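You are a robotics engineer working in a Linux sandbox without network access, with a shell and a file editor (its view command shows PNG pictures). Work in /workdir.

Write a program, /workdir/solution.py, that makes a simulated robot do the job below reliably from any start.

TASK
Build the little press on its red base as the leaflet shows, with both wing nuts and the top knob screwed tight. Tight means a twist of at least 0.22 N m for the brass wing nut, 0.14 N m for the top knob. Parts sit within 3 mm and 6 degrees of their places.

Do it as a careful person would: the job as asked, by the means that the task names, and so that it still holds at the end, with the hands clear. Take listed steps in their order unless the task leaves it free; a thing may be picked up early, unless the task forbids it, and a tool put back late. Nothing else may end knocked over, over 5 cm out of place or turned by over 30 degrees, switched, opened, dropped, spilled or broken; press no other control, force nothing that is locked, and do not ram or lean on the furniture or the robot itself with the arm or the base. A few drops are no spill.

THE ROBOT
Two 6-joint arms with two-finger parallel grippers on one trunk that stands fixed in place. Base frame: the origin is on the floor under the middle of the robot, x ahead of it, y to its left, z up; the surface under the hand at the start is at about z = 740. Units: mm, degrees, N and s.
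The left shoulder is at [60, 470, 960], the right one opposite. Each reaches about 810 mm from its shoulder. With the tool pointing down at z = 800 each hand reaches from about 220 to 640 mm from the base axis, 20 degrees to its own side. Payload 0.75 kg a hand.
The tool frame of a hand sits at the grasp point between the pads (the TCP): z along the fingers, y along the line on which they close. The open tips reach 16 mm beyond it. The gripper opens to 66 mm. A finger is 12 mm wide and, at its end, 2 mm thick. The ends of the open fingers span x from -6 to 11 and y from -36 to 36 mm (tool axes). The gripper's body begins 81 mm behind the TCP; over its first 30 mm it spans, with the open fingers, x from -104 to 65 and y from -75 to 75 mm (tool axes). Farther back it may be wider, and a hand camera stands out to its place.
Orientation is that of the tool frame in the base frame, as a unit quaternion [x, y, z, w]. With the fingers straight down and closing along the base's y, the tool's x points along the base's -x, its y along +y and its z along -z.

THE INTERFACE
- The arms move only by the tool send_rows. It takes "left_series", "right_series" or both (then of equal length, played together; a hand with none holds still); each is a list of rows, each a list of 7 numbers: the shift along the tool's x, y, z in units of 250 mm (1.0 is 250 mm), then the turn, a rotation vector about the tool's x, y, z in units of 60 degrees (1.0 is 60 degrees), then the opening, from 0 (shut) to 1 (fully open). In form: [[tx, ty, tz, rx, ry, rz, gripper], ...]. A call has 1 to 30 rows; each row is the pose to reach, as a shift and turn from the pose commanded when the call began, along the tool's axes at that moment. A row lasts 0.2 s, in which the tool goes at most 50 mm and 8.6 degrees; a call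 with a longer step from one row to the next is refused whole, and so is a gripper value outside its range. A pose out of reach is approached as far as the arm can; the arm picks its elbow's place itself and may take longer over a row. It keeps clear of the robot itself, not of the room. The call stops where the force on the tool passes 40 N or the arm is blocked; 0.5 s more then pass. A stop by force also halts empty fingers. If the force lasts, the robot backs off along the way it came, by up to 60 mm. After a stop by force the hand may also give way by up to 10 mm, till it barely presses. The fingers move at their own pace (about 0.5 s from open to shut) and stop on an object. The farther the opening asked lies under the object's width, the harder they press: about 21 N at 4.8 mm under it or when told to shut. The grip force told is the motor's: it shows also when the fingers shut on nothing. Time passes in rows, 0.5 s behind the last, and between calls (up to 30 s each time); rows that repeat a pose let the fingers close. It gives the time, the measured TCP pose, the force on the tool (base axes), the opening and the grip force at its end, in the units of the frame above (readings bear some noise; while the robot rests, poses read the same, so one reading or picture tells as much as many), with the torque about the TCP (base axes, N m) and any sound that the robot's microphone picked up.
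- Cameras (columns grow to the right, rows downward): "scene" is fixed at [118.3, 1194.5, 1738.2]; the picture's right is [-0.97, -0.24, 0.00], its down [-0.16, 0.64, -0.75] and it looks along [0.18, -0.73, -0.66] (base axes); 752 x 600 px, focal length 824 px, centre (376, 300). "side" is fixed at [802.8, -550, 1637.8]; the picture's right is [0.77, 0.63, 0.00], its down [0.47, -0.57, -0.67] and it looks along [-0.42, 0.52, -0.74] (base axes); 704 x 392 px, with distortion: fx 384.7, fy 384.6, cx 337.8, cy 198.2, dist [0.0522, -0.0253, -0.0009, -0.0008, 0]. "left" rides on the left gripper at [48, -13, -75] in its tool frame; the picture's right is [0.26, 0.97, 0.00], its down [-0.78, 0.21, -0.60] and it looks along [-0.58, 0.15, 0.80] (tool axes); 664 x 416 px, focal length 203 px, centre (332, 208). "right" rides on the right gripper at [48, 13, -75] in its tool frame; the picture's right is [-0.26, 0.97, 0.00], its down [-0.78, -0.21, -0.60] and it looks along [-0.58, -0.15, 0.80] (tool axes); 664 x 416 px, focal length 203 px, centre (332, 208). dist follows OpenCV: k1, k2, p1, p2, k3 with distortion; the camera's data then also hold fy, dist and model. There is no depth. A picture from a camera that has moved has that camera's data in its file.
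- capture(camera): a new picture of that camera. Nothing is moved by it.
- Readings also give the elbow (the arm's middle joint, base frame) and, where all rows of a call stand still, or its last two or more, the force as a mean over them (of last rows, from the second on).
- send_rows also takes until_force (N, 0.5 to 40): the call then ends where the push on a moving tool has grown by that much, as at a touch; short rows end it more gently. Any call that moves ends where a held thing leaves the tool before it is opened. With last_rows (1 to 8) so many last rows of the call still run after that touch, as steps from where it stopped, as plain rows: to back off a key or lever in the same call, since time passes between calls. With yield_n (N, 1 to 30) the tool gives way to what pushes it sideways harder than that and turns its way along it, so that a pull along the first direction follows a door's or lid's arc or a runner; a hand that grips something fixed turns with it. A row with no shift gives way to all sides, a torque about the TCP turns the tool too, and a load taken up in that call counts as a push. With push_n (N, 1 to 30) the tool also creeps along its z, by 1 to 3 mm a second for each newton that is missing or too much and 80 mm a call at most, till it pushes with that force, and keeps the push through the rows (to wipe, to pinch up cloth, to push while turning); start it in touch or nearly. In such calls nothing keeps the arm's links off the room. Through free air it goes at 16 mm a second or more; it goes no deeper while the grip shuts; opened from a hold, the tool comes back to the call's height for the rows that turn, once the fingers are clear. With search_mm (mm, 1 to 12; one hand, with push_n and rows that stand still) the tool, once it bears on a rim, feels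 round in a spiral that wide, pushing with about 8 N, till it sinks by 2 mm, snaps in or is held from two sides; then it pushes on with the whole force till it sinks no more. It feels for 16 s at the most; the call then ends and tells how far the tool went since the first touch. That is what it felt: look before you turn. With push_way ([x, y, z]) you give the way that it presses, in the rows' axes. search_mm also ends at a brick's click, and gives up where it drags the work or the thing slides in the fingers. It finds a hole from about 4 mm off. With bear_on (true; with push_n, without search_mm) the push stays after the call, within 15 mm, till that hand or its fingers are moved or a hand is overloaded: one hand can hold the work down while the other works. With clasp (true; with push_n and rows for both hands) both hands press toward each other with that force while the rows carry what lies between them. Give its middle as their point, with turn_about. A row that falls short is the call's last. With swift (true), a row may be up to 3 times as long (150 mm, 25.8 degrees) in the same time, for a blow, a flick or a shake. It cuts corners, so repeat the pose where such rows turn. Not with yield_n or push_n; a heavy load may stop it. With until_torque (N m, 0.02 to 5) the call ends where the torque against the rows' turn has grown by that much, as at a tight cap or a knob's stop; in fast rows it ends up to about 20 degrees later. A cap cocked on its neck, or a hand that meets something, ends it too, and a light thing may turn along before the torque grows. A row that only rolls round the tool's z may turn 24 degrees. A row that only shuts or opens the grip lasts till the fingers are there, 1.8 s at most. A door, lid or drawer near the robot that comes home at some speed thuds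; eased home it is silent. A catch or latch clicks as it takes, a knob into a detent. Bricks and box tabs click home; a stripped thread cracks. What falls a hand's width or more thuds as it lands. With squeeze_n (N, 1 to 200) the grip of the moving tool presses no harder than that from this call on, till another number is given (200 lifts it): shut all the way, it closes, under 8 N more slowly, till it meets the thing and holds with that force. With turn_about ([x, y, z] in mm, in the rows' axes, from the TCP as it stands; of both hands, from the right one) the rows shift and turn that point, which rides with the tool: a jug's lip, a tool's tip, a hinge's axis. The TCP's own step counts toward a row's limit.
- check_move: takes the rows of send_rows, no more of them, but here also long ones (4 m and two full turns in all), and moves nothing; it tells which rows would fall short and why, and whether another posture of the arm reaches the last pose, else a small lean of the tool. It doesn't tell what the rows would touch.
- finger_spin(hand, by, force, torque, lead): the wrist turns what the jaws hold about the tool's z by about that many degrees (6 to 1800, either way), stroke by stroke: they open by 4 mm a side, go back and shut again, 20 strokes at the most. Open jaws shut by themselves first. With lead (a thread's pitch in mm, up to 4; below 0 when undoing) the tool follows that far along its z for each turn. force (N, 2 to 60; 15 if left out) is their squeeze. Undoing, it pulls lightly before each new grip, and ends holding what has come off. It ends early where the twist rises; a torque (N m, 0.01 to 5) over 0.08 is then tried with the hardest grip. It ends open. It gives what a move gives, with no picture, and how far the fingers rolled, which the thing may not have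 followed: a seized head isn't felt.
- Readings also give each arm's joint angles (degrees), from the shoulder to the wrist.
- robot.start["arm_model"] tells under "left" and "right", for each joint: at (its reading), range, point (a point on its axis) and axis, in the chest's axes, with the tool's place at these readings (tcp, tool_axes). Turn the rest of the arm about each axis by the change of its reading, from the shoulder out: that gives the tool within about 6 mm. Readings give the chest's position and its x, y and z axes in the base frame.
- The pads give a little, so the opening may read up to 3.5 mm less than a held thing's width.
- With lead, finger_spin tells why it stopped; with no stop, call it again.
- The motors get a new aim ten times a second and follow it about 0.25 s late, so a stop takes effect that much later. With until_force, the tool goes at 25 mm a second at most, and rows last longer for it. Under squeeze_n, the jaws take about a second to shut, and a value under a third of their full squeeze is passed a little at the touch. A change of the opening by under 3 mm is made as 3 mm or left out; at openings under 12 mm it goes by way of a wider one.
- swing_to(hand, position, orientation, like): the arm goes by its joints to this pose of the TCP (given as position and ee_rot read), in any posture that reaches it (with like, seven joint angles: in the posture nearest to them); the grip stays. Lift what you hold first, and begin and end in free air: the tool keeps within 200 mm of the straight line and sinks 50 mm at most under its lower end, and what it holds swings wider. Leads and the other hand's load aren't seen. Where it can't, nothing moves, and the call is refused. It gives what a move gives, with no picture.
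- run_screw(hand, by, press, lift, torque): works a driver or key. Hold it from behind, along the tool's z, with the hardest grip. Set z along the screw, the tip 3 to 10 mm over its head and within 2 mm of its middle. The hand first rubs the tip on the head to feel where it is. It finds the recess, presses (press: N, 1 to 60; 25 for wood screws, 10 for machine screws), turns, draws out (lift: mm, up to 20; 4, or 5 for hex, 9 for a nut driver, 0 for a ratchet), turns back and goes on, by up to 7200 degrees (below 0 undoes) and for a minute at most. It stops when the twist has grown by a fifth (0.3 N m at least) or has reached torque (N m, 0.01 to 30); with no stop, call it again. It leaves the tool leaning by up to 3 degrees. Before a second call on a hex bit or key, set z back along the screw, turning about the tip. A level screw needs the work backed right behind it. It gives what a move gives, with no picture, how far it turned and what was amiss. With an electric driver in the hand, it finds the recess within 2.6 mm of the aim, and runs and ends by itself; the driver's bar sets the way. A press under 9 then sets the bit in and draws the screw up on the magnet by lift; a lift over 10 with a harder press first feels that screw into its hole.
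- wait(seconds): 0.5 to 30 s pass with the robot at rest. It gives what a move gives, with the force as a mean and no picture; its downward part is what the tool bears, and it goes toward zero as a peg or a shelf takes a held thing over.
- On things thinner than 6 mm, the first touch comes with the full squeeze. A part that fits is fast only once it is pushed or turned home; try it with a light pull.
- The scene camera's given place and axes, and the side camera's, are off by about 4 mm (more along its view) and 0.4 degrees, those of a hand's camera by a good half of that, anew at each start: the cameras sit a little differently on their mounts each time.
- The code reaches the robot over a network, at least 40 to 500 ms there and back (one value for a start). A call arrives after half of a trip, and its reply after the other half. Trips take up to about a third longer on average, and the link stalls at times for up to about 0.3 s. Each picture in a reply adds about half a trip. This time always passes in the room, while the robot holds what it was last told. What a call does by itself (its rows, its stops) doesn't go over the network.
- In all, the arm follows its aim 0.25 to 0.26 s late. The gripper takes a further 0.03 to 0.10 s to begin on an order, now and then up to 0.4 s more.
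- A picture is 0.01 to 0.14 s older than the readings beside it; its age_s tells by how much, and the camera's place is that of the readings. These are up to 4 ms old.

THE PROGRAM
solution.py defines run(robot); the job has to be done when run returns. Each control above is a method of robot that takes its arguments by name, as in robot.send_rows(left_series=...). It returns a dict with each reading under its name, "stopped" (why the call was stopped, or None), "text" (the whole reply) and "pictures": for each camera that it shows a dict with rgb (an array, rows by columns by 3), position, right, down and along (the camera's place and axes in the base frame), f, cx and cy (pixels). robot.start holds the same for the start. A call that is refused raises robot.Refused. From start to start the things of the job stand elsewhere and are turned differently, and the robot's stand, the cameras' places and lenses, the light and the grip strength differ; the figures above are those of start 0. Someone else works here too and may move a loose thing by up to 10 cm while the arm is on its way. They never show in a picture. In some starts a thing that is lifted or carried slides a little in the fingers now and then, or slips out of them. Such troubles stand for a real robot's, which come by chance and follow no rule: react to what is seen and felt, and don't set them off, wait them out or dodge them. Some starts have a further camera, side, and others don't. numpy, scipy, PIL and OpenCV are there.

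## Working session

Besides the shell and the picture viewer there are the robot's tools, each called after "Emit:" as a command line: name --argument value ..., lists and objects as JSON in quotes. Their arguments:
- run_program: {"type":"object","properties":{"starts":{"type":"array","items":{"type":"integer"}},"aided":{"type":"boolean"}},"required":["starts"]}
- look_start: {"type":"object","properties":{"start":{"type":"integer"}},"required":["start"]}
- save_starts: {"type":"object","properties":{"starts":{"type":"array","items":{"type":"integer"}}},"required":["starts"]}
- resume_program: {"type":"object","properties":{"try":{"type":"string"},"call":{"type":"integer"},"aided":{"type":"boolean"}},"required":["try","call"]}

Start 0 reads:
time_s: 0.0
left_position: [322.7, 265.4, 1132.2]
left_ee_rot: [0.001, 1.0, 0.004, -0.005]
left_contact_force: [-0.9, 0.2, -1.1]
left_ft_torque: [-0.05, -0.03, -0.03]
left_finger_gap: 65.9
left_grasp_force: 0.1
left_joint angles: [37.9, -3.0, 0.0, 79.7, 0.1, 104.1, 37.8]
left_elbow: [95.0, 442.9, 1263.0]
right_position: [342.6, -82.4, 1019.9]
right_ee_rot: [-0.001, 1.0, -0.007, -0.004]
right_contact_force: [-0.5, -0.5, -0.1]
right_ft_torque: [0.0, 0.0, -0.04]
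right_finger_gap: 65.9
right_grasp_force: 0.1
right_joint angles: [53.9, 25.5, 0.0, 61.6, -0.1, 93.7, 53.7]
right_elbow: [168.1, -322.0, 1204.8]
chest position: [0.2, 0.1, 959.9]
chest axes: [[1.0, 0.0, 0.0], [0.0, 1.0, 0.0], [0.0, 0.0, 1.0]]
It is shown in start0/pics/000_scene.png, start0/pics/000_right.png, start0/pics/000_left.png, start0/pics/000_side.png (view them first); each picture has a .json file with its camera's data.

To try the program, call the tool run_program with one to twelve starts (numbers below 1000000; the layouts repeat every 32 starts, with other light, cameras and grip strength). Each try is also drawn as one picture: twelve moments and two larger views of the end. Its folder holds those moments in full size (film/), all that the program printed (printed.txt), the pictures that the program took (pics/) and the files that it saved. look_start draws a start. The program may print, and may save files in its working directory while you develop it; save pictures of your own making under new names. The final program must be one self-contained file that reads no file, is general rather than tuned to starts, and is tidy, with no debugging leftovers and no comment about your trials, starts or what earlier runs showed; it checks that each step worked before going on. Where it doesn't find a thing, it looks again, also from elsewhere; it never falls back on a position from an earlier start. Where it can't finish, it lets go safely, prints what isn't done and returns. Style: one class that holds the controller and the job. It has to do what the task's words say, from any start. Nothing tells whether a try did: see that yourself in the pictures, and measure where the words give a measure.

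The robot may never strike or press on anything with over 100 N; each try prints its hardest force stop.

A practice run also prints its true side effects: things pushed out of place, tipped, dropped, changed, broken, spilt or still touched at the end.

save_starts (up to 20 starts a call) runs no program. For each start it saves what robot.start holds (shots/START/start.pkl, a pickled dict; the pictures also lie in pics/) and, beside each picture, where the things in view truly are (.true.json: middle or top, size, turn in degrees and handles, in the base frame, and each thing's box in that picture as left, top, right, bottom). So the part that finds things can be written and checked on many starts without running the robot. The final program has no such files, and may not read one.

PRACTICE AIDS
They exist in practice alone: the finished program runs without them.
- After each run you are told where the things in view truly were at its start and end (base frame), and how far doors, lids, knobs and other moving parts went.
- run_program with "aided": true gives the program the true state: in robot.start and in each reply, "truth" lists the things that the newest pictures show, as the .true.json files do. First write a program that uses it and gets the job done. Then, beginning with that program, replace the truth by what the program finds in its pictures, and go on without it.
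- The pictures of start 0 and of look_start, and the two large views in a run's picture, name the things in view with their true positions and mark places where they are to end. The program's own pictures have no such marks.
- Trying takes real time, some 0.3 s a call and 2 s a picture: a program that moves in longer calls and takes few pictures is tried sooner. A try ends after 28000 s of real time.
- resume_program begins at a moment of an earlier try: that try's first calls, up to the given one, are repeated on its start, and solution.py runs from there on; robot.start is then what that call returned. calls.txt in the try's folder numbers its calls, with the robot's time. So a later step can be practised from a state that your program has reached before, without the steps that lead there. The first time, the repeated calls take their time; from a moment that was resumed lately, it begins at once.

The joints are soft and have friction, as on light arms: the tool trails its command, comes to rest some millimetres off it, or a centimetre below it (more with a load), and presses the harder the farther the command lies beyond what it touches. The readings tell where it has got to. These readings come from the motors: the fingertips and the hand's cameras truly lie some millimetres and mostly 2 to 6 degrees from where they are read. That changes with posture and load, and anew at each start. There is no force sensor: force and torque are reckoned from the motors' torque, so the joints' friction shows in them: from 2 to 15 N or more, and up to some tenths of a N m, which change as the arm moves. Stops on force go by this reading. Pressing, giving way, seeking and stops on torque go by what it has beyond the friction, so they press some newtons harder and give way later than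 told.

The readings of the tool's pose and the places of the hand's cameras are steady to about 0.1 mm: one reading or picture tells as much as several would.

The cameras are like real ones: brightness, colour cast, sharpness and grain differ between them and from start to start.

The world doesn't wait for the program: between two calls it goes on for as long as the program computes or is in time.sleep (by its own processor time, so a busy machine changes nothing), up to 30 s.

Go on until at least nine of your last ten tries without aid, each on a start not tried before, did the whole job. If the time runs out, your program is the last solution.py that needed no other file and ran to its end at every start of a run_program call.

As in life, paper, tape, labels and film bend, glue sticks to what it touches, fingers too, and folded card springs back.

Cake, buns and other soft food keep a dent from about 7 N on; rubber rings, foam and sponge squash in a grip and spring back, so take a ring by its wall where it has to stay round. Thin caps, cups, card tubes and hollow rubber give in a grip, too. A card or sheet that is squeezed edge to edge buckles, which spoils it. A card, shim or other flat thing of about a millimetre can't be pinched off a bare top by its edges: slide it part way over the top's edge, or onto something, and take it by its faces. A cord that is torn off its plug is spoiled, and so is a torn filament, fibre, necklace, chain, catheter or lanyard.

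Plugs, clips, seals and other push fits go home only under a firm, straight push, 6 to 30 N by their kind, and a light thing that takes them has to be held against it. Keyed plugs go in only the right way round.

```bash
cd /workdir && ls -laR . | head -60 && cat start0/pics/*.json && nproc && free -g && python3 -c "import cv2, scipy, numpy; print(cv2.__version__, scipy.__version__, numpy.__version__)"
```

```text
.:
total 16
drwxr-xr-x  4 agent agent 4096 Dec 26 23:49 .
drwxr-xr-x 22 root  root  4096 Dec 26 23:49 ..
drwxr-xr-x  2 agent agent 4096 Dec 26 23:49 pics
drwxr-xr-x  3 agent agent 4096 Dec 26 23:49 start0

./pics:
total 8
drwxr-xr-x 2 agent agent 4096 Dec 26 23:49 .
drwxr-xr-x 4 agent agent 4096 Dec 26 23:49 ..

./start0:
total 12
drwxr-xr-x 3 agent agent 4096 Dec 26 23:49 .
drwxr-xr-x 4 agent agent 4096 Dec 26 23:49 ..
drwxr-xr-x 2 agent agent 4096 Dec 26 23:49 pics

./start0/pics:
total 1760
drwxr-xr-x 2 agent agent   4096 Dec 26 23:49 .
drwxr-xr-x 3 agent agent   4096 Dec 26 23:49 ..
-rw-r--r-- 1 agent agent    196 Jan  1  1970 000_left.json
-rw-r--r-- 1 agent agent 381651 Jan  1  1970 000_left.png
-rw-r--r-- 1 agent agent    198 Jan  1  1970 000_right.json
-rw-r--r-- 1 agent agent 342118 Jan  1  1970 000_right.png
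-rw-r--r-- 1 agent agent    197 Jan  1  1970 000_scene.json
-rw-r--r-- 1 agent agent 583763 Jan  1  1970 000_scene.png
-rw-r--r-- 1 agent agent    274 Jan  1  1970 000_side.json
-rw-r--r-- 1 agent agent 461130 Jan  1  1970 000_side.png
{"position": [276.1, 252.6, 1207.3], "right": [-0.2552, 0.9668, 0.0116], "down": [0.7834, 0.1997, 0.5885], "along": [0.5667, 0.1593, -0.8084], "f": 203.0, "cx": 332.0, "cy": 208.0, "age_s": 0.034}{"position": [295.6, -69.7, 1095.2], "right": [0.2534, 0.9672, -0.0147], "down": [0.7821, -0.1959, 0.5916], "along": [0.5693, -0.1615, -0.8061], "f": 203.0, "cx": 332.0, "cy": 208.0, "age_s": 0.043}{"position": [118.3, 1194.5, 1738.2], "right": [-0.9701, -0.2428, 0.0], "down": [-0.1595, 0.6373, -0.7539], "along": [0.1831, -0.7313, -0.657], "f": 824.2, "cx": 376.0, "cy": 300.0, "age_s": 0.032}{"position": [802.8, -550.0, 1637.8], "right": [0.7734, 0.6339, 0.0], "down": [0.4712, -0.5749, -0.669], "along": [-0.4241, 0.5174, -0.7433], "f": 384.7, "cx": 337.8, "cy": 198.2, "fy": 384.6, "dist": [0.0522, -0.0253, -0.0009, -0.0008, 0], "model": "radial", "age_s": 0.05}2
               total        used        free      shared  buff/cache   available
Mem:               3           0           3           0           0           3
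Swap:              0           0           0
4.12.0 1.16.1 2.3.5
```

View /workdir/start0/pics/000_scene.png

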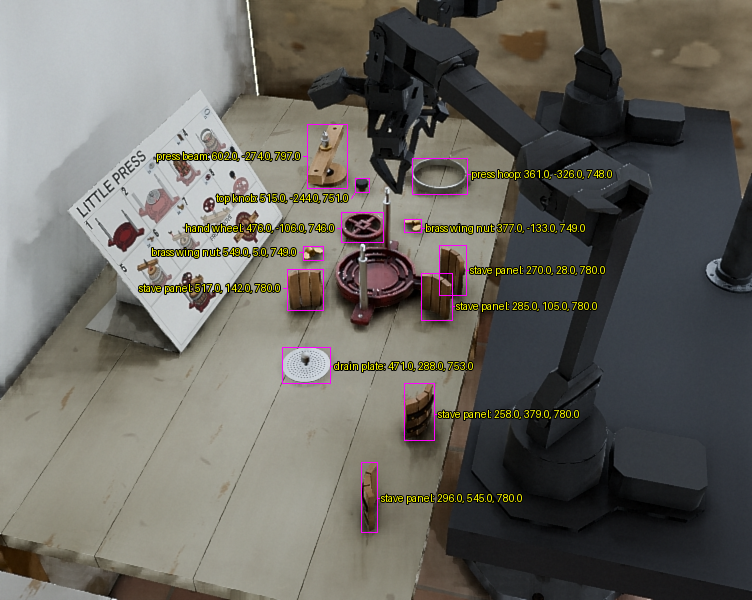

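View /workdir/start0/pics/000_right.png

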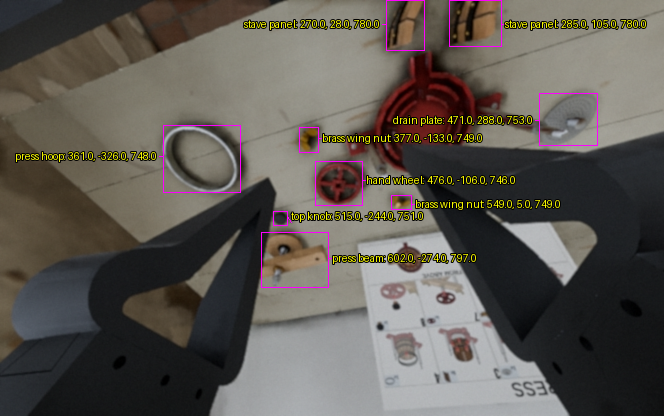

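View /workdir/start0/pics/000_left.png

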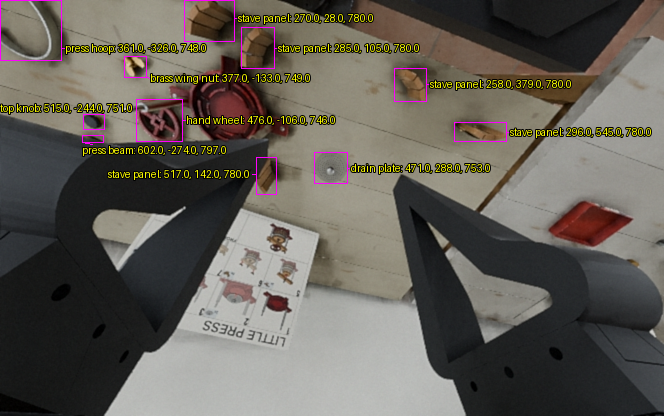

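View /workdir/start0/pics/000_side.png

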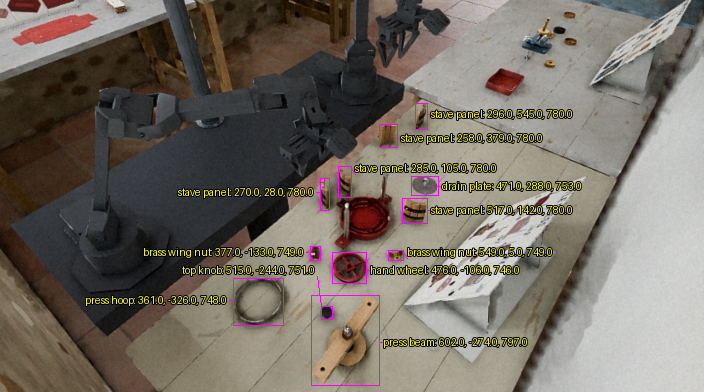

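Emit:
save_starts --starts '[0,1,2,3,4,5,6,7,8,9,10,11,12,13,14,15]'

```text
shots/0: start.pkl, pics/000_scene.true.json, pics/000_right.true.json, pics/000_left.true.json, pics/000_side.true.json
shots/1: start.pkl, pics/000_scene.true.json, pics/000_right.true.json, pics/000_left.true.json, pics/000_side.true.json
shots/2: start.pkl, pics/000_scene.true.json, pics/000_right.true.json, pics/000_left.true.json, pics/000_side.true.json
shots/3: start.pkl, pics/000_scene.true.json, pics/000_right.true.json, pics/000_left.true.json, pics/000_side.true.json
shots/4: start.pkl, pics/000_scene.true.json, pics/000_right.true.json, pics/000_left.true.json, pics/000_side.true.json
shots/5: start.pkl, pics/000_scene.true.json, pics/000_right.true.json, pics/000_left.true.json, pics/000_side.true.json
shots/6: start.pkl, pics/000_scene.true.json, pics/000_right.true.json, pics/000_left.true.json, pics/000_side.true.json
shots/7: start.pkl, pics/000_scene.true.json, pics/000_right.true.json, pics/000_left.true.json, pics/000_side.true.json
shots/8: start.pkl, pics/000_scene.true.json, pics/000_right.true.json, pics/000_left.true.json, pics/000_side.true.json
shots/9: start.pkl, pics/000_scene.true.json, pics/000_right.true.json, pics/000_left.true.json, pics/000_side.true.json
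shots/10: start.pkl, pics/000_scene.true.json, pics/000_right.true.json, pics/000_left.true.json, pics/000_side.true.json
shots/11: start.pkl, pics/000_scene.true.json, pics/000_right.true.json, pics/000_left.true.json, pics/000_side.true.json
shots/12: start.pkl, pics/000_scene.true.json, pics/000_right.true.json, pics/000_left.true.json, pics/000_side.true.json
shots/13: start.pkl, pics/000_scene.true.json, pics/000_right.true.json, pics/000_left.true.json, pics/000_side.true.json
shots/14: start.pkl, pics/000_scene.true.json, pics/000_right.true.json, pics/000_left.true.json, pics/000_side.true.json
shots/15: start.pkl, pics/000_scene.true.json, pics/000_right.true.json, pics/000_left.true.json, pics/000_side.true.json
```

Emit:
save_starts --starts '[16,17,18,19]'

```text
shots/16: start.pkl, pics/000_scene.true.json, pics/000_right.true.json, pics/000_left.true.json, pics/000_side.true.json
shots/17: start.pkl, pics/000_scene.true.json, pics/000_right.true.json, pics/000_left.true.json, pics/000_side.true.json
shots/18: start.pkl, pics/000_scene.true.json, pics/000_right.true.json, pics/000_left.true.json, pics/000_side.true.json
shots/19: start.pkl, pics/000_scene.true.json, pics/000_right.true.json, pics/000_left.true.json, pics/000_side.true.json
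```

```bash
cd /workdir && ls -R shots/0 && cat shots/0/pics/000_scene.true.json && echo && python3 -c "
import pickle
s=pickle.load(open('shots/0/start.pkl','rb'))
for k,v in s.items():
    if k=='pictures':
        for c,p in v.items(): print(c,{a:(b if a!='rgb' else b.shape) for a,b in p.items()})
    else: print(k,v)
"
```

```text
shots/0:
pics
start.pkl

shots/0/pics:
000_left.json
000_left.png
000_left.true.json
000_right.json
000_right.png
000_right.true.json
000_scene.json
000_scene.png
000_scene.true.json
000_side.json
000_side.png
000_side.true.json
{"time_s": 0.0, "things": [{"name": "drain plate", "centre": [471.0, 288.0, 753.0], "size": [80.0, 80.0, 27.0], "yaw": -15.0, "tilt": 0, "foot_top_z": [740.0, 767.0], "box": [282, 347, 330, 383]}, {"name": "stave panel", "centre": [270.0, 28.0, 780.0], "size": [19.0, 61.0, 80.0], "yaw": -128.0, "tilt": 0, "foot_top_z": [740.0, 820.0], "box": [439, 245, 466, 295]}, {"name": "stave panel", "centre": [517.0, 142.0, 780.0], "size": [19.0, 61.0, 80.0], "yaw": -66.0, "tilt": 0, "foot_top_z": [740.0, 820.0], "box": [287, 269, 323, 310]}, {"name": "stave panel", "centre": [296.0, 545.0, 780.0], "size": [19.0, 61.0, 80.0], "yaw": 10.0, "tilt": 0, "foot_top_z": [740.0, 820.0], "box": [361, 462, 377, 532]}, {"name": "stave panel", "centre": [285.0, 105.0, 780.0], "size": [19.0, 61.0, 80.0], "yaw": -111.0, "tilt": 0, "foot_top_z": [740.0, 820.0], "box": [421, 273, 452, 320]}, {"name": "stave panel", "centre": [258.0, 379.0, 780.0], "size": [19.0, 61.0, 80.0], "yaw": 150.0, "tilt": 0, "foot_top_z": [740.0, 820.0], "box": [404, 383, 434, 440]}, {"name": "press hoop", "centre": [361.0, -326.0, 748.0], "size": [119.0, 119.0, 16.0], "yaw": -128.0, "tilt": 0, "foot_top_z": [740.0, 756.0], "box": [412, 158, 467, 194]}, {"name": "press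 beam", "centre": [602.0, -274.0, 797.0], "size": [210.0, 86.0, 115.0], "yaw": -86.0, "tilt": 0, "foot_top_z": [740.0, 855.0], "box": [307, 124, 347, 188]}, {"name": "hand wheel", "centre": [476.0, -106.0, 746.0], "size": [90.0, 90.0, 12.0], "yaw": 157.0, "tilt": 0, "foot_top_z": [740.0, 752.0], "box": [341, 212, 383, 242]}, {"name": "brass wing nut", "centre": [377.0, -133.0, 749.0], "size": [42.0, 18.0, 23.0], "yaw": 135.0, "tilt": 90, "foot_top_z": [740.0, 758.0], "box": [404, 219, 421, 232]}, {"name": "brass wing nut", "centre": [549.0, 5.0, 749.0], "size": [42.0, 18.0, 23.0], "yaw": -129.0, "tilt": 90, "foot_top_z": [740.0, 758.0], "box": [303, 246, 323, 260]}, {"name": "top knob", "centre": [515.0, -244.0, 751.0], "size": [28.0, 28.0, 22.0], "yaw": 50.0, "tilt": 0, "foot_top_z": [740.0, 762.0], "box": [355, 178, 369, 192]}]}
stopped None
text time_s: 0.0
left_position: [322.7, 265.4, 1132.2]
left_ee_rot: [0.001, 1.0, 0.004, -0.005]
left_contact_force: [-0.9, 0.2, -1.1]
left_ft_torque: [-0.05, -0.03, -0.03]
left_finger_gap: 65.9
left_grasp_force: 0.1
left_joint angles: [37.9, -3.0, 0.0, 79.7, 0.1, 104.1, 37.8]
left_elbow: [95.0, 442.9, 1263.0]
right_position: [342.6, -82.4, 1019.9]
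right_ee_rot: [-0.001, 1.0, -0.007, -0.004]
right_contact_force: [-0.5, -0.5, -0.1]
right_ft_torque: [0.0, 0.0, -0.04]
right_finger_gap: 65.9
right_grasp_force: 0.1
right_joint angles: [53.9, 25.5, 0.0, 61.6, -0.1, 93.7, 53.7]
right_elbow: [168.1, -322.0, 1204.8]
chest position: [0.2, 0.1, 959.9]
chest axes: [[1.0, 0.0, 0.0], [0.0, 1.0, 0.0], [0.0, 0.0, 1.0]]
time_s 0.0
left_position [322.7, 265.4, 1132.2]
left_ee_rot [0.001, 1.0, 0.004, -0.005]
left_contact_force [-0.9, 0.2, -1.1]
left_ft_torque [-0.05, -0.03, -0.03]
left_finger_gap 65.9
left_grasp_force 0.1
left_joint angles [37.9, -3.0, 0.0, 79.7, 0.1, 104.1, 37.8]
left_elbow [95.0, 442.9, 1263.0]
right_position [342.6, -82.4, 1019.9]
right_ee_rot [-0.001, 1.0, -0.007, -0.004]
right_contact_force [-0.5, -0.5, -0.1]
right_ft_torque [0.0, 0.0, -0.04]
right_finger_gap 65.9
right_grasp_force 0.1
right_joint angles [53.9, 25.5, 0.0, 61.6, -0.1, 93.7, 53.7]
right_elbow [168.1, -322.0, 1204.8]
chest position [0.2, 0.1, 959.9]
chest axes [[1.0, 0.0, 0.0], [0.0, 1.0, 0.0], [0.0, 0.0, 1.0]]
scene {'position': array([ 118.3, 1194.5, 1738.2]), 'right': array([-0.9701, -0.2428,  0.    ]), 'down': array([-0.1595,  0.6373, -0.7539]), 'along': array([ 0.1831, -0.7313, -0.657 ]), 'f': 824.2, 'cx': 376.0, 'cy': 300.0, 'age_s': 0.032, 'rgb': (600, 752, 3)}
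right {'position': array([ 295.6,  -69.7, 1095.2]), 'right': array([ 0.2534,  0.9672, -0.0147]), 'down': array([ 0.7821, -0.1959,  0.5916]), 'along': array([ 0.5693, -0.1615, -0.8061]), 'f': 203.0, 'cx': 332.0, 'cy': 208.0, 'age_s': 0.043, 'rgb': (416, 664, 3)}
left {'position': array([ 276.1,  252.6, 1207.3]), 'right': array([-0.2552,  0.9668,  0.0116]), 'down': array([0.7834, 0.1997, 0.5885]), 'along': array([ 0.5667,  0.1593, -0.8084]), 'f': 203.0, 'cx': 332.0, 'cy': 208.0, 'age_s': 0.034, 'rgb': (416, 664, 3)}
side {'position': array([ 802.8, -550. , 1637.8]), 'right': array([0.7734, 0.6339, 0.    ]), 'down': array([ 0.4712, -0.5749, -0.669 ]), 'along': array([-0.4241,  0.5174, -0.7433]), 'f': 384.7, 'cx': 337.8, 'cy': 198.2, 'fy': 384.6, 'dist': array([ 0.0522, -0.0253, -0.0009, -0.0008,  0.    ]), 'model': 'radial', 'age_s': 0.05, 'rgb': (392, 704, 3)}
arm_model {'left': {'at': [37.86, -2.99, 0.0, 79.68, 0.05, 104.12, 37.77], 'range': [[-175.0, 175.0], [-104.0, 70.0], [0.0, 0.0], [2.0, 178.0], [-175.0, 175.0], [-105.0, 126.0], [-175.0, 175.0]], 'point': [[60.0, 470.0, -48.0], [60.0, 470.0, 0.0], [60.0, 470.0, 0.0], [94.6, 443.1, 302.7], [248.3, 323.7, 348.7], [325.1, 263.9, 371.8], [323.9, 264.8, 267.0]], 'axis': [[0.0, 0.0, -1.0], [0.6137, 0.7895, 0.0], [0.0, 0.0, 0.0], [0.6137, 0.7895, 0.0], [-0.7683, 0.5972, -0.2302], [0.6139, 0.7894, -0.0009], [0.0117, -0.008, 0.9999]], 'slides': [False, False, False, False, False, False, False], 'tcp': [322.8, 265.5, 172.0], 'tool_axes': [[-0.9999, 0.001, 0.0109], [0.0011, 1.0, 0.008], [-0.0109, 0.008, -0.9999]]}, 'right': {'at': [53.9, 25.55, 0.0, 61.64, -0.05, 93.74, 53.74], 'range': [[-175.0, 175.0], [-104.0, 70.0], [0.0, 0.0], [2.0, 178.0], [-175.0, 175.0], [-105.0, 126.0], [-175.0, 175.0]], 'point': [[60.0, -470.0, -48.1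], [60.0, -470.0, 0.0], [60.0, -470.0, 0.0], [167.9, -322.0, 245.0], [285.6, -160.6, 254.8], [344.4, -79.9, 259.7], [343.5, -81.4, 155.0]], 'axis': [[0.0, 0.0, 1.0], [-0.808, 0.5892, 0.0], [0.0, 0.0, 0.0], [-0.808, 0.5892, 0.0], [0.5885, 0.807, 0.0491], [-0.808, 0.5892, -0.0009], [-0.0088, -0.0136, -0.9999]], 'slides': [False, False, False, False, False, False, False], 'tcp': [342.7, -82.7, 60.0], 'tool_axes': [[-1.0, -0.002, 0.008], [-0.0021, 0.9999, -0.0136], [-0.008, -0.0136, -0.9999]]}}
```

```bash
cd /workdir && mkdir -p dev view && python3 -c "
import pickle, cv2, numpy as np
s=pickle.load(open('shots/0/start.pkl','rb'))
im=s['pictures']['scene']['rgb'][...,::-1]
cv2.imwrite('view/a.png',cv2.resize(im[80:360,60:300],None,fx=4,fy=4,interpolation=cv2.INTER_CUBIC))
cv2.imwrite('view/b.png',cv2.resize(im[110:400,270:490],None,fx=4,fy=4,interpolation=cv2.INTER_CUBIC))
ims=[]
for i in range(20):
    s=pickle.load(open(f'shots/{i}/start.pkl','rb'))
    print(i, s['pictures']['scene']['position'], s['pictures']['scene']['rgb'].shape,s['pictures']['scene']['f'], 'dist' in s['pictures']['scene'], s['left_position'], s['right_position'], s['chest position'], s['pictures']['left']['f'],s['pictures']['left']['rgb'].shape, list(s['pictures']))
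    ims.append(cv2.resize(s['pictures']['scene']['rgb'][...,::-1],(500,400)))
cv2.imwrite('view/c.png',np.vstack([np.hstack(ims[i*4:i*4+4]) for i in range(3)]))
"
```

```text
0 [ 118.3 1194.5 1738.2] (600, 752, 3) 824.2 False [322.7, 265.4, 1132.2] [342.6, -82.4, 1019.9] [0.2, 0.1, 959.9] 203.0 (416, 664, 3) ['scene', 'right', 'left', 'side']
1 [ 303.3  654.2 1509.5] (600, 752, 3) 654.7 False [346.9, 64.0, 1019.7] [292.9, -197.9, 1138.1] [0.1, 0.1, 959.9] 203.0 (416, 664, 3) ['scene', 'right', 'left', 'side']
2 [ 799.2  503.1 1647.2] (600, 752, 3) 601.6 False [341.6, 241.9, 1085.6] [277.4, -78.6, 1048.4] [-0.0, 0.1, 960.0] 203.0 (416, 664, 3) ['scene', 'right', 'left', 'side']
3 [ 326.6 -753.5 1628.7] (600, 752, 3) 599.2 False [358.5, 214.5, 1067.4] [267.0, -109.7, 1087.4] [-0.0, -0.1, 959.9] 203.0 (416, 664, 3) ['scene', 'right', 'left', 'side']
4 [  281.1 -1372.4  1971.4] (600, 752, 3) 824.2 False [387.2, 243.5, 1021.1] [333.9, -112.1, 1047.1] [0.3, 0.1, 959.9] 203.0 (416, 664, 3) ['scene', 'right', 'left', 'side']
5 [ 176.   776.  1484.5] (600, 752, 3) 824.2 False [310.8, 168.2, 1104.0] [331.2, -121.2, 1044.6] [-0.1, -0.1, 959.9] 203.0 (416, 664, 3) ['scene', 'right', 'left', 'side']
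6 [ 144.3 1119.3 1593.4] (600, 752, 3) 824.2 False [290.7, 202.1, 1108.2] [285.8, -39.8, 1082.6] [0.0, -0.1, 960.2] 203.0 (416, 664, 3) ['scene', 'right', 'left', 'side']
7 [ 770.5  515.6 1570.6] (600, 752, 3) 614.8 False [340.3, 243.1, 1090.9] [347.8, -58.3, 1019.4] [-0.0, -0.1, 959.9] 203.0 (416, 664, 3) ['scene', 'right', 'left', 'side']
8 [  123.4 -1087.3  1773. ] (600, 752, 3) 824.2 False [323.7, 142.1, 1021.0] [279.6, -72.0, 1089.7] [0.1, -0.1, 960.0] 203.0 (416, 664, 3) ['scene', 'right', 'left', 'side']
9 [ 214.5  534.2 1709.1] (600, 752, 3) 562.7 False [317.5, 155.7, 1066.6] [321.2, -146.0, 1051.4] [0.1, 0.0, 959.9] 203.0 (416, 664, 3) ['scene', 'right', 'left', 'side']
10 [ 269.  -982.2 1456.1] (600, 752, 3) 650.6 False [272.7, 94.9, 1091.7] [343.5, -238.1, 1085.1] [-0.1, 0.1, 960.2] 203.0 (416, 664, 3) ['scene', 'right', 'left', 'side']
11 [    5.5 -1255.8  1704.1] (600, 752, 3) 824.2 False [287.7, 19.3, 1069.2] [340.4, -242.0, 1079.0] [0.1, 0.2, 960.1] 203.0 (416, 664, 3) ['scene', 'right', 'left', 'side']
12 [-639.4 -841.9 2059.5] (600, 752, 3) 824.2 False [368.8, 194.9, 1021.1] [325.6, -135.4, 1021.3] [-0.1, 0.1, 959.9] 203.0 (416, 664, 3) ['scene', 'right', 'left', 'side']
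13 [ 380.8  751.9 1460.5] (600, 752, 3) 653.4 False [264.0, 119.2, 1085.1] [320.4, -147.9, 1021.5] [-0.1, 0.0, 960.0] 203.0 (416, 664, 3) ['scene', 'right', 'left', 'side']
14 [ 397.1 -475.1 1730.3] (600, 752, 3) 602.0 False [315.8, 159.0, 1078.3] [271.6, -97.6, 1070.6] [-0.2, -0.1, 960.1] 203.0 (416, 664, 3) ['scene', 'right', 'left', 'side']
15 [ 150.1 -773.  1714.1] (600, 752, 3) 717.6 False [349.9, 40.9, 1019.0] [305.2, -179.6, 1118.5] [0.1, 0.1, 959.9] 203.0 (416, 664, 3) ['scene', 'right', 'left', 'side']
16 [ 187.   664.4 1703.6] (600, 752, 3) 589.0 False [274.0, 91.6, 1088.7] [291.4, -200.3, 1142.3] [-0.1, 0.1, 960.0] 203.0 (416, 664, 3) ['scene', 'right', 'left', 'side']
17 [ 228.3  820.6 1542.8] (600, 752, 3) 676.1 False [264.7, 116.4, 1092.6] [276.9, -77.7, 1055.0] [0.2, 0.1, 959.9] 203.0 (416, 664, 3) ['scene', 'right', 'left', 'side']
18 [ 256.1 -913.7 1551.1] (600, 752, 3) 617.4 False [294.2, 196.3, 1123.9] [337.1, -102.4, 1020.6] [-0.2, 0.0, 960.0] 203.0 (416, 664, 3) ['scene', 'right', 'left', 'side']
19 [ 766.  -517.3 1719.2] (600, 752, 3) 575.1 False [281.9, 213.4, 1117.7] [288.3, -6.5, 1068.4] [-0.0, -0.0, 959.8] 203.0 (416, 664, 3) ['scene', 'right', 'left', 'side']
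```

View /workdir/view/a.png

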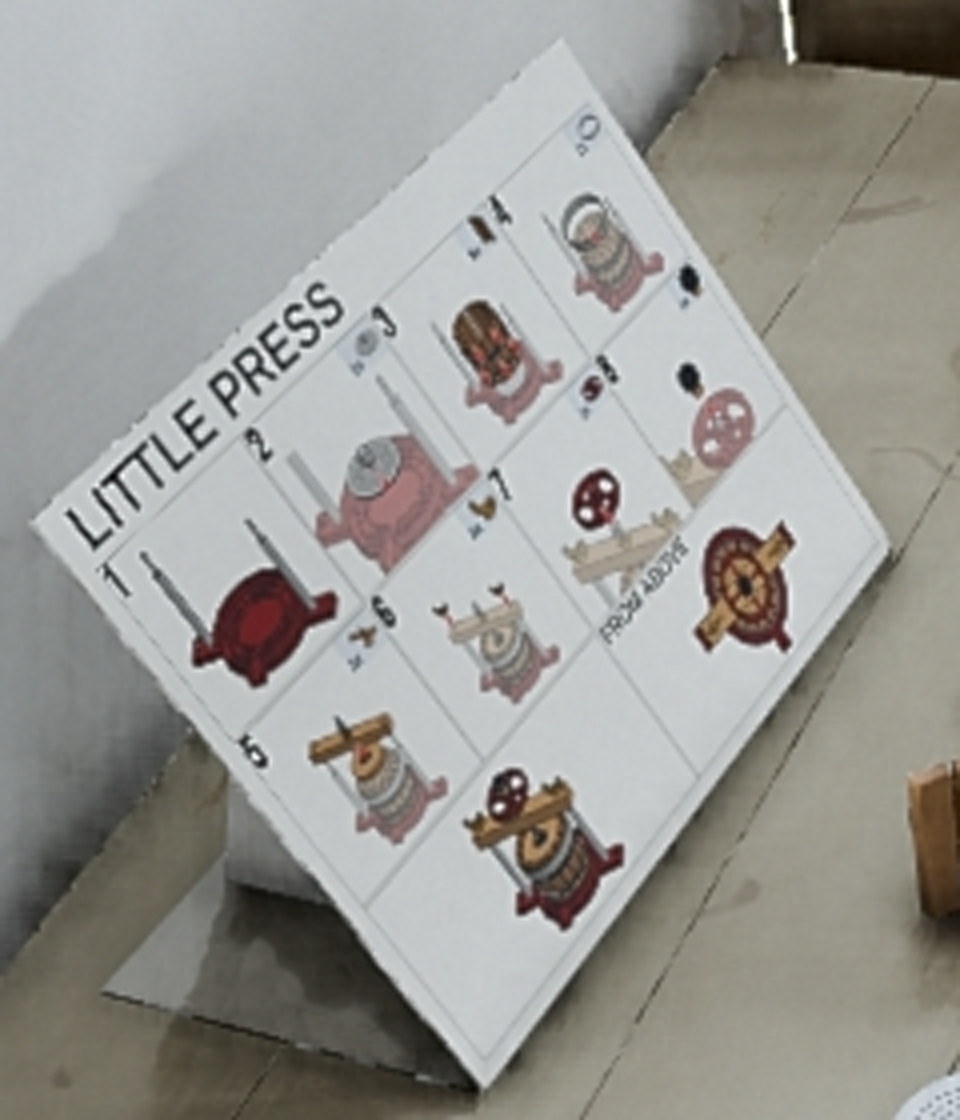

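View /workdir/view/b.png

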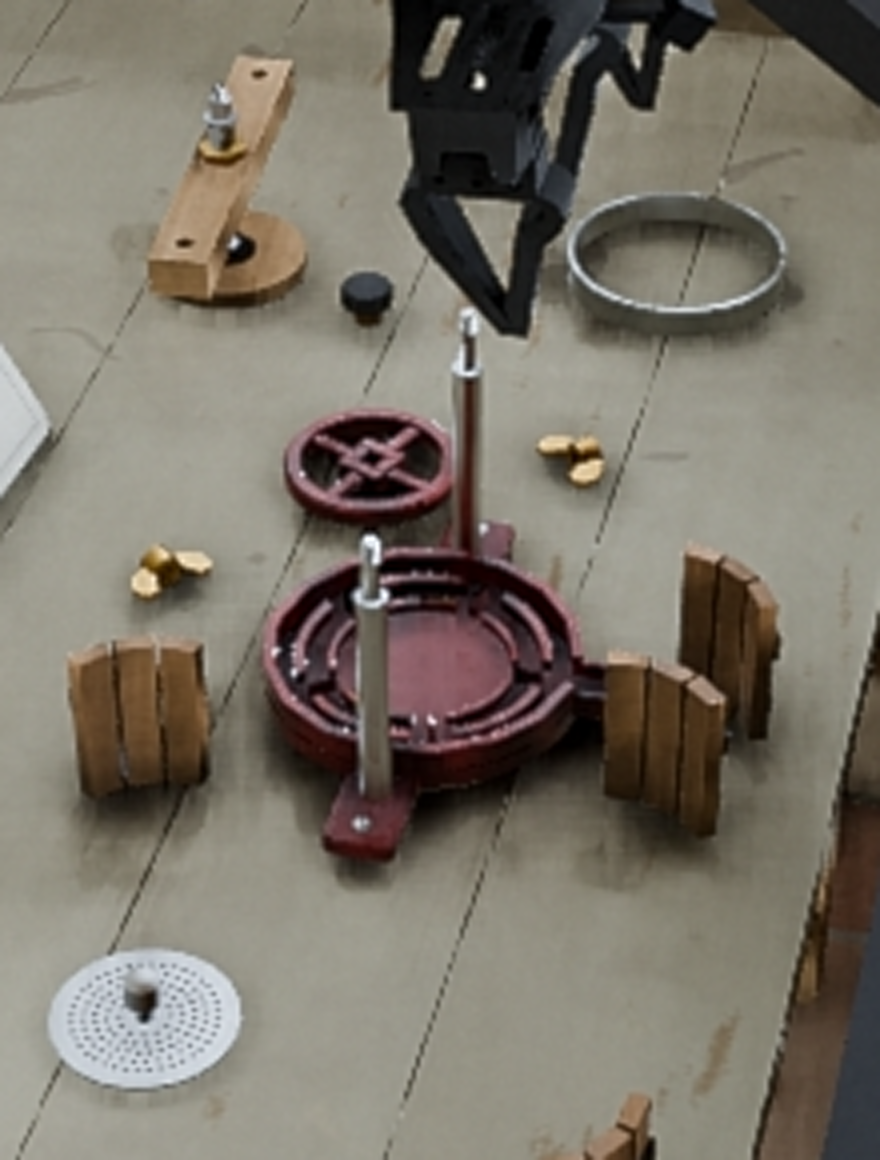

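View /workdir/view/c.png

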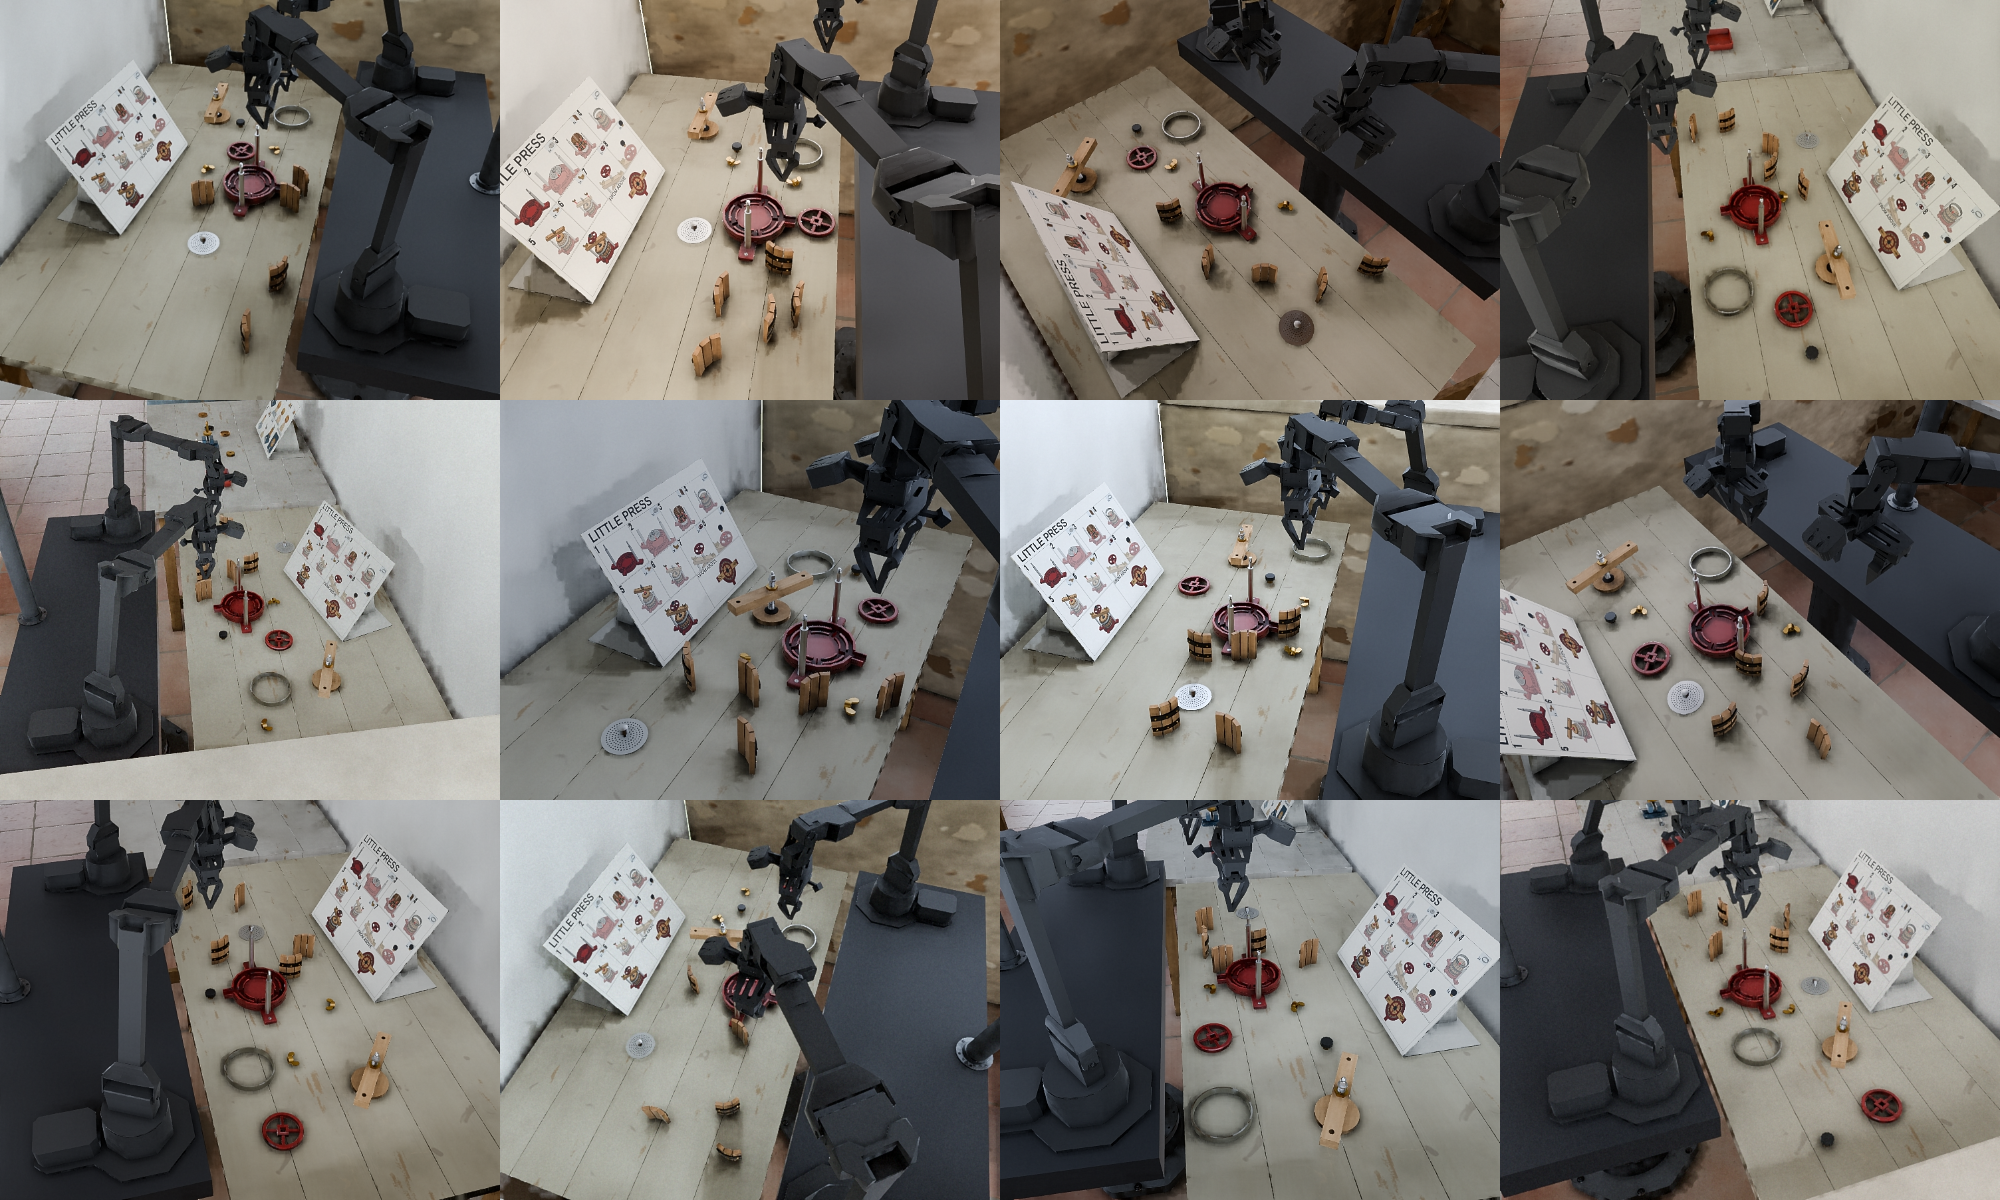

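```bash
cd /workdir && python3 -c "
import json,glob
allt={}
for i in range(20):
    T={}
    for f in glob.glob(f'shots/{i}/pics/*.true.json'):
        for t in json.load(open(f))['things']:
            T[(t['name'],tuple(t['centre']))]=t
    print('start',i,len(T))
    for k in sorted(T):
        t=T[k]
        allt.setdefault(t['name'],[]).append(t)
        if i<3: print('  ',{a:b for a,b in t.items() if a!='box'})
import numpy as np
for n,l in allt.items():
    c=np.array([t['centre'] for t in l]); print(n,len(l),c.min(0),c.max(0),set(tuple(t['size']) for t in l),set(t['tilt'] for t in l), sorted(int(t['yaw']) for t in l))
"

```

```text
start 0 12
   {'name': 'brass wing nut', 'centre': [377.0, -133.0, 749.0], 'size': [42.0, 18.0, 23.0], 'yaw': 135.0, 'tilt': 90, 'foot_top_z': [740.0, 758.0]}
   {'name': 'brass wing nut', 'centre': [549.0, 5.0, 749.0], 'size': [42.0, 18.0, 23.0], 'yaw': -129.0, 'tilt': 90, 'foot_top_z': [740.0, 758.0]}
   {'name': 'drain plate', 'centre': [471.0, 288.0, 753.0], 'size': [80.0, 80.0, 27.0], 'yaw': -15.0, 'tilt': 0, 'foot_top_z': [740.0, 767.0]}
   {'name': 'hand wheel', 'centre': [476.0, -106.0, 746.0], 'size': [90.0, 90.0, 12.0], 'yaw': 157.0, 'tilt': 0, 'foot_top_z': [740.0, 752.0]}
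   {'name': 'press beam', 'centre': [602.0, -274.0, 797.0], 'size': [210.0, 86.0, 115.0], 'yaw': -86.0, 'tilt': 0, 'foot_top_z': [740.0, 855.0]}
   {'name': 'press hoop', 'centre': [361.0, -326.0, 748.0], 'size': [119.0, 119.0, 16.0], 'yaw': -128.0, 'tilt': 0, 'foot_top_z': [740.0, 756.0]}
   {'name': 'stave panel', 'centre': [258.0, 379.0, 780.0], 'size': [19.0, 61.0, 80.0], 'yaw': 150.0, 'tilt': 0, 'foot_top_z': [740.0, 820.0]}
   {'name': 'stave panel', 'centre': [270.0, 28.0, 780.0], 'size': [19.0, 61.0, 80.0], 'yaw': -128.0, 'tilt': 0, 'foot_top_z': [740.0, 820.0]}
   {'name': 'stave panel', 'centre': [285.0, 105.0, 780.0], 'size': [19.0, 61.0, 80.0], 'yaw': -111.0, 'tilt': 0, 'foot_top_z': [740.0, 820.0]}
   {'name': 'stave panel', 'centre': [296.0, 545.0, 780.0], 'size': [19.0, 61.0, 80.0], 'yaw': 10.0, 'tilt': 0, 'foot_top_z': [740.0, 820.0]}
   {'name': 'stave panel', 'centre': [517.0, 142.0, 780.0], 'size': [19.0, 61.0, 80.0], 'yaw': -66.0, 'tilt': 0, 'foot_top_z': [740.0, 820.0]}
   {'name': 'top knob', 'centre': [515.0, -244.0, 751.0], 'size': [28.0, 28.0, 22.0], 'yaw': 50.0, 'tilt': 0, 'foot_top_z': [740.0, 762.0]}
start 1 12
   {'name': 'brass wing nut', 'centre': [328.0, -202.0, 749.0], 'size': [42.0, 18.0, 23.0], 'yaw': 31.0, 'tilt': 90, 'foot_top_z': [740.0, 758.0]}
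   {'name': 'brass wing nut', 'centre': [502.0, -254.0, 749.0], 'size': [42.0, 18.0, 23.0], 'yaw': -24.0, 'tilt': 90, 'foot_top_z': [740.0, 758.0]}
   {'name': 'drain plate', 'centre': [543.0, 2.0, 753.0], 'size': [80.0, 80.0, 27.0], 'yaw': -65.0, 'tilt': 0, 'foot_top_z': [740.0, 767.0]}
   {'name': 'hand wheel', 'centre': [263.0, -67.0, 746.0], 'size': [90.0, 90.0, 12.0], 'yaw': 77.0, 'tilt': 0, 'foot_top_z': [740.0, 752.0]}
   {'name': 'press beam', 'centre': [614.0, -388.0, 797.0], 'size': [210.0, 86.0, 115.0], 'yaw': -91.0, 'tilt': 0, 'foot_top_z': [740.0, 855.0]}
   {'name': 'press hoop', 'centre': [321.0, -324.0, 748.0], 'size': [119.0, 119.0, 16.0], 'yaw': 99.0, 'tilt': 0, 'foot_top_z': [740.0, 756.0]}
   {'name': 'stave panel', 'centre': [290.0, 186.0, 780.0], 'size': [19.0, 61.0, 80.0], 'yaw': -3.0, 'tilt': 0, 'foot_top_z': [740.0, 820.0]}
   {'name': 'stave panel', 'centre': [335.0, 225.0, 780.0], 'size': [19.0, 61.0, 80.0], 'yaw': 180.0, 'tilt': 0, 'foot_top_z': [740.0, 820.0]}
   {'name': 'stave panel', 'centre': [337.0, 85.0, 780.0], 'size': [19.0, 61.0, 80.0], 'yaw': 75.0, 'tilt': 0, 'foot_top_z': [740.0, 820.0]}
   {'name': 'stave panel', 'centre': [436.0, 312.0, 780.0], 'size': [19.0, 61.0, 80.0], 'yaw': -37.0, 'tilt': 0, 'foot_top_z': [740.0, 820.0]}
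   {'name': 'stave panel', 'centre': [439.0, 188.0, 780.0], 'size': [19.0, 61.0, 80.0], 'yaw': -10.0, 'tilt': 0, 'foot_top_z': [740.0, 820.0]}
   {'name': 'top knob', 'centre': [501.0, -313.0, 751.0], 'size': [28.0, 28.0, 22.0], 'yaw': -118.0, 'tilt': 0, 'foot_top_z': [740.0, 762.0]}
start 2 12
   {'name': 'brass wing nut', 'centre': [328.0, 107.0, 749.0], 'size': [42.0, 18.0, 23.0], 'yaw': 127.0, 'tilt': 90, 'foot_top_z': [740.0, 758.0]}
   {'name': 'brass wing nut', 'centre': [479.0, -216.0, 749.0], 'size': [42.0, 18.0, 23.0], 'yaw': 11.0, 'tilt': 90, 'foot_top_z': [740.0, 758.0]}
   {'name': 'drain plate', 'centre': [536.0, 360.0, 753.0], 'size': [80.0, 80.0, 27.0], 'yaw': -14.0, 'tilt': 0, 'foot_top_z': [740.0, 767.0]}
   {'name': 'hand wheel', 'centre': [530.0, -299.0, 746.0], 'size': [90.0, 90.0, 12.0], 'yaw': -98.0, 'tilt': 0, 'foot_top_z': [740.0, 752.0]}
   {'name': 'press beam', 'centre': [706.0, -339.0, 797.0], 'size': [210.0, 86.0, 115.0], 'yaw': 37.0, 'tilt': 0, 'foot_top_z': [740.0, 855.0]}
   {'name': 'press hoop', 'centre': [364.0, -329.0, 748.0], 'size': [119.0, 119.0, 16.0], 'yaw': -100.0, 'tilt': 0, 'foot_top_z': [740.0, 756.0]}
   {'name': 'stave panel', 'centre': [306.0, 382.0, 780.0], 'size': [19.0, 61.0, 80.0], 'yaw': 40.0, 'tilt': 0, 'foot_top_z': [740.0, 820.0]}
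   {'name': 'stave panel', 'centre': [434.0, 336.0, 780.0], 'size': [19.0, 61.0, 80.0], 'yaw': 130.0, 'tilt': 0, 'foot_top_z': [740.0, 820.0]}
   {'name': 'stave panel', 'centre': [514.0, 226.0, 780.0], 'size': [19.0, 61.0, 80.0], 'yaw': -134.0, 'tilt': 0, 'foot_top_z': [740.0, 820.0]}
   {'name': 'stave panel', 'centre': [584.0, -65.0, 780.0], 'size': [19.0, 61.0, 80.0], 'yaw': 66.0, 'tilt': 0, 'foot_top_z': [740.0, 820.0]}
   {'name': 'stave panel', 'centre': [598.0, 115.0, 780.0], 'size': [19.0, 61.0, 80.0], 'yaw': -53.0, 'tilt': 0, 'foot_top_z': [740.0, 820.0]}
   {'name': 'top knob', 'centre': [480.0, -405.0, 751.0], 'size': [28.0, 28.0, 22.0], 'yaw': -171.0, 'tilt': 0, 'foot_top_z': [740.0, 762.0]}
start 3 12
start 4 12
start 5 12
start 6 12
start 7 12
start 8 12
start 9 12
start 10 12
start 11 12
start 12 12
start 13 12
start 14 12
start 15 12
start 16 12
start 17 12
start 18 12
start 19 12
brass wing nut 40 [ 277. -471.  749.] [620. 134. 749.] {(42.0, 18.0, 23.0)} {90} [-171, -148, -141, -133, -129, -128, -113, -97, -90, -88, -84, -80, -75, -61, -47, -38, -24, -7, -6, -2, 0, 3, 11, 13, 27, 31, 37, 57, 95, 105, 109, 109, 115, 127, 135, 139, 139, 140, 152, 172]
drain plate 20 [ 339. -182.  753.] [688. 407. 753.] {(80.0, 80.0, 27.0)} {0} [-164, -115, -86, -71, -65, -63, -48, -45, -36, -15, -14, 46, 51, 52, 81, 93, 112, 134, 159, 159]
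hand wheel 20 [ 263. -622.  746.] [640. -37. 746.] {(90.0, 90.0, 12.0)} {0} [-176, -176, -103, -98, 3, 14, 18, 23, 60, 63, 65, 77, 103, 105, 113, 129, 147, 157, 167, 169]
press beam 20 [ 505. -517.  797.] [774.  73. 797.] {(210.0, 86.0, 115.0)} {0} [-172, -167, -158, -144, -138, -118, -111, -92, -91, -86, -83, -10, -7, 14, 37, 53, 59, 62, 85, 99]
press hoop 20 [ 284. -473.  748.] [ 602. -187.  748.] {(119.0, 119.0, 16.0)} {0} [-128, -124, -111, -106, -101, -100, -94, -84, -71, -34, -5, 7, 9, 87, 93, 99, 99, 141, 163, 169]
stave panel 100 [ 258. -208.  780.] [701. 551. 780.] {(19.0, 61.0, 80.0)} {0} [-174, -170, -166, -160, -151, -149, -134, -132, -130, -129, -128, -125, -120, -118, -117, -111, -111, -107, -106, -103, -99, -98, -91, -87, -85, -82, -81, -78, -75, -71, -68, -67, -67, -67, -66, -59, -56, -53, -46, -46, -37, -37, -34, -33, -29, -25, -23, -23, -19, -11, -10, -8, -4, -3, 9, 10, 16, 18, 25, 27, 29, 38, 40, 41, 42, 46, 50, 53, 66, 75, 78, 84, 86, 91, 92, 97, 99, 107, 108, 111, 112, 116, 118, 120, 121, 123, 124, 127, 130, 130, 135, 137, 141, 150, 155, 163, 167, 172, 173, 180]
top knob 20 [ 253. -670.  751.] [694.  -8. 751.] {(28.0, 28.0, 22.0)} {0} [-172, -171, -129, -118, -95, -47, -45, -31, -22, 16, 32, 41, 50, 55, 72, 79, 104, 106, 141, 176]
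```

Emit:
look_start --start 5

```text
time_s: 0.0
left_position: [310.8, 168.2, 1104.0]
left_ee_rot: [0.001, 1.0, 0.006, -0.003]
left_contact_force: [0.0, 0.0, -0.2]
left_ft_torque: [0.0, -0.02, -0.03]
left_finger_gap: 66.0
left_grasp_force: 0.1
left_joint angles: [50.3, 7.9, 0.0, 71.6, -0.1, 101.4, 50.2]
left_elbow: [123.9, 392.9, 1249.2]
right_position: [331.2, -121.2, 1044.6]
right_ee_rot: [-0.002, 1.0, -0.006, -0.004]
right_contact_force: [0.1, 1.0, -0.3]
right_ft_torque: [-0.02, 0.01, -0.01]
right_finger_gap: 66.0
right_grasp_force: 0.2
right_joint angles: [52.2, 17.1, 0.0, 70.0, 0.0, 93.7, 52.0]
right_elbow: [148.9, -355.1, 1228.9]
chest position: [-0.1, -0.1, 959.9]
chest axes: [[1.0, 0.0, 0.0], [0.0, 1.0, 0.0], [0.0, 0.0, 1.0]]
pictures: runs/003_start5/pics/000_scene.png, runs/003_start5/pics/000_right.png, runs/003_start5/pics/000_left.png, runs/003_start5/pics/000_side.png
```

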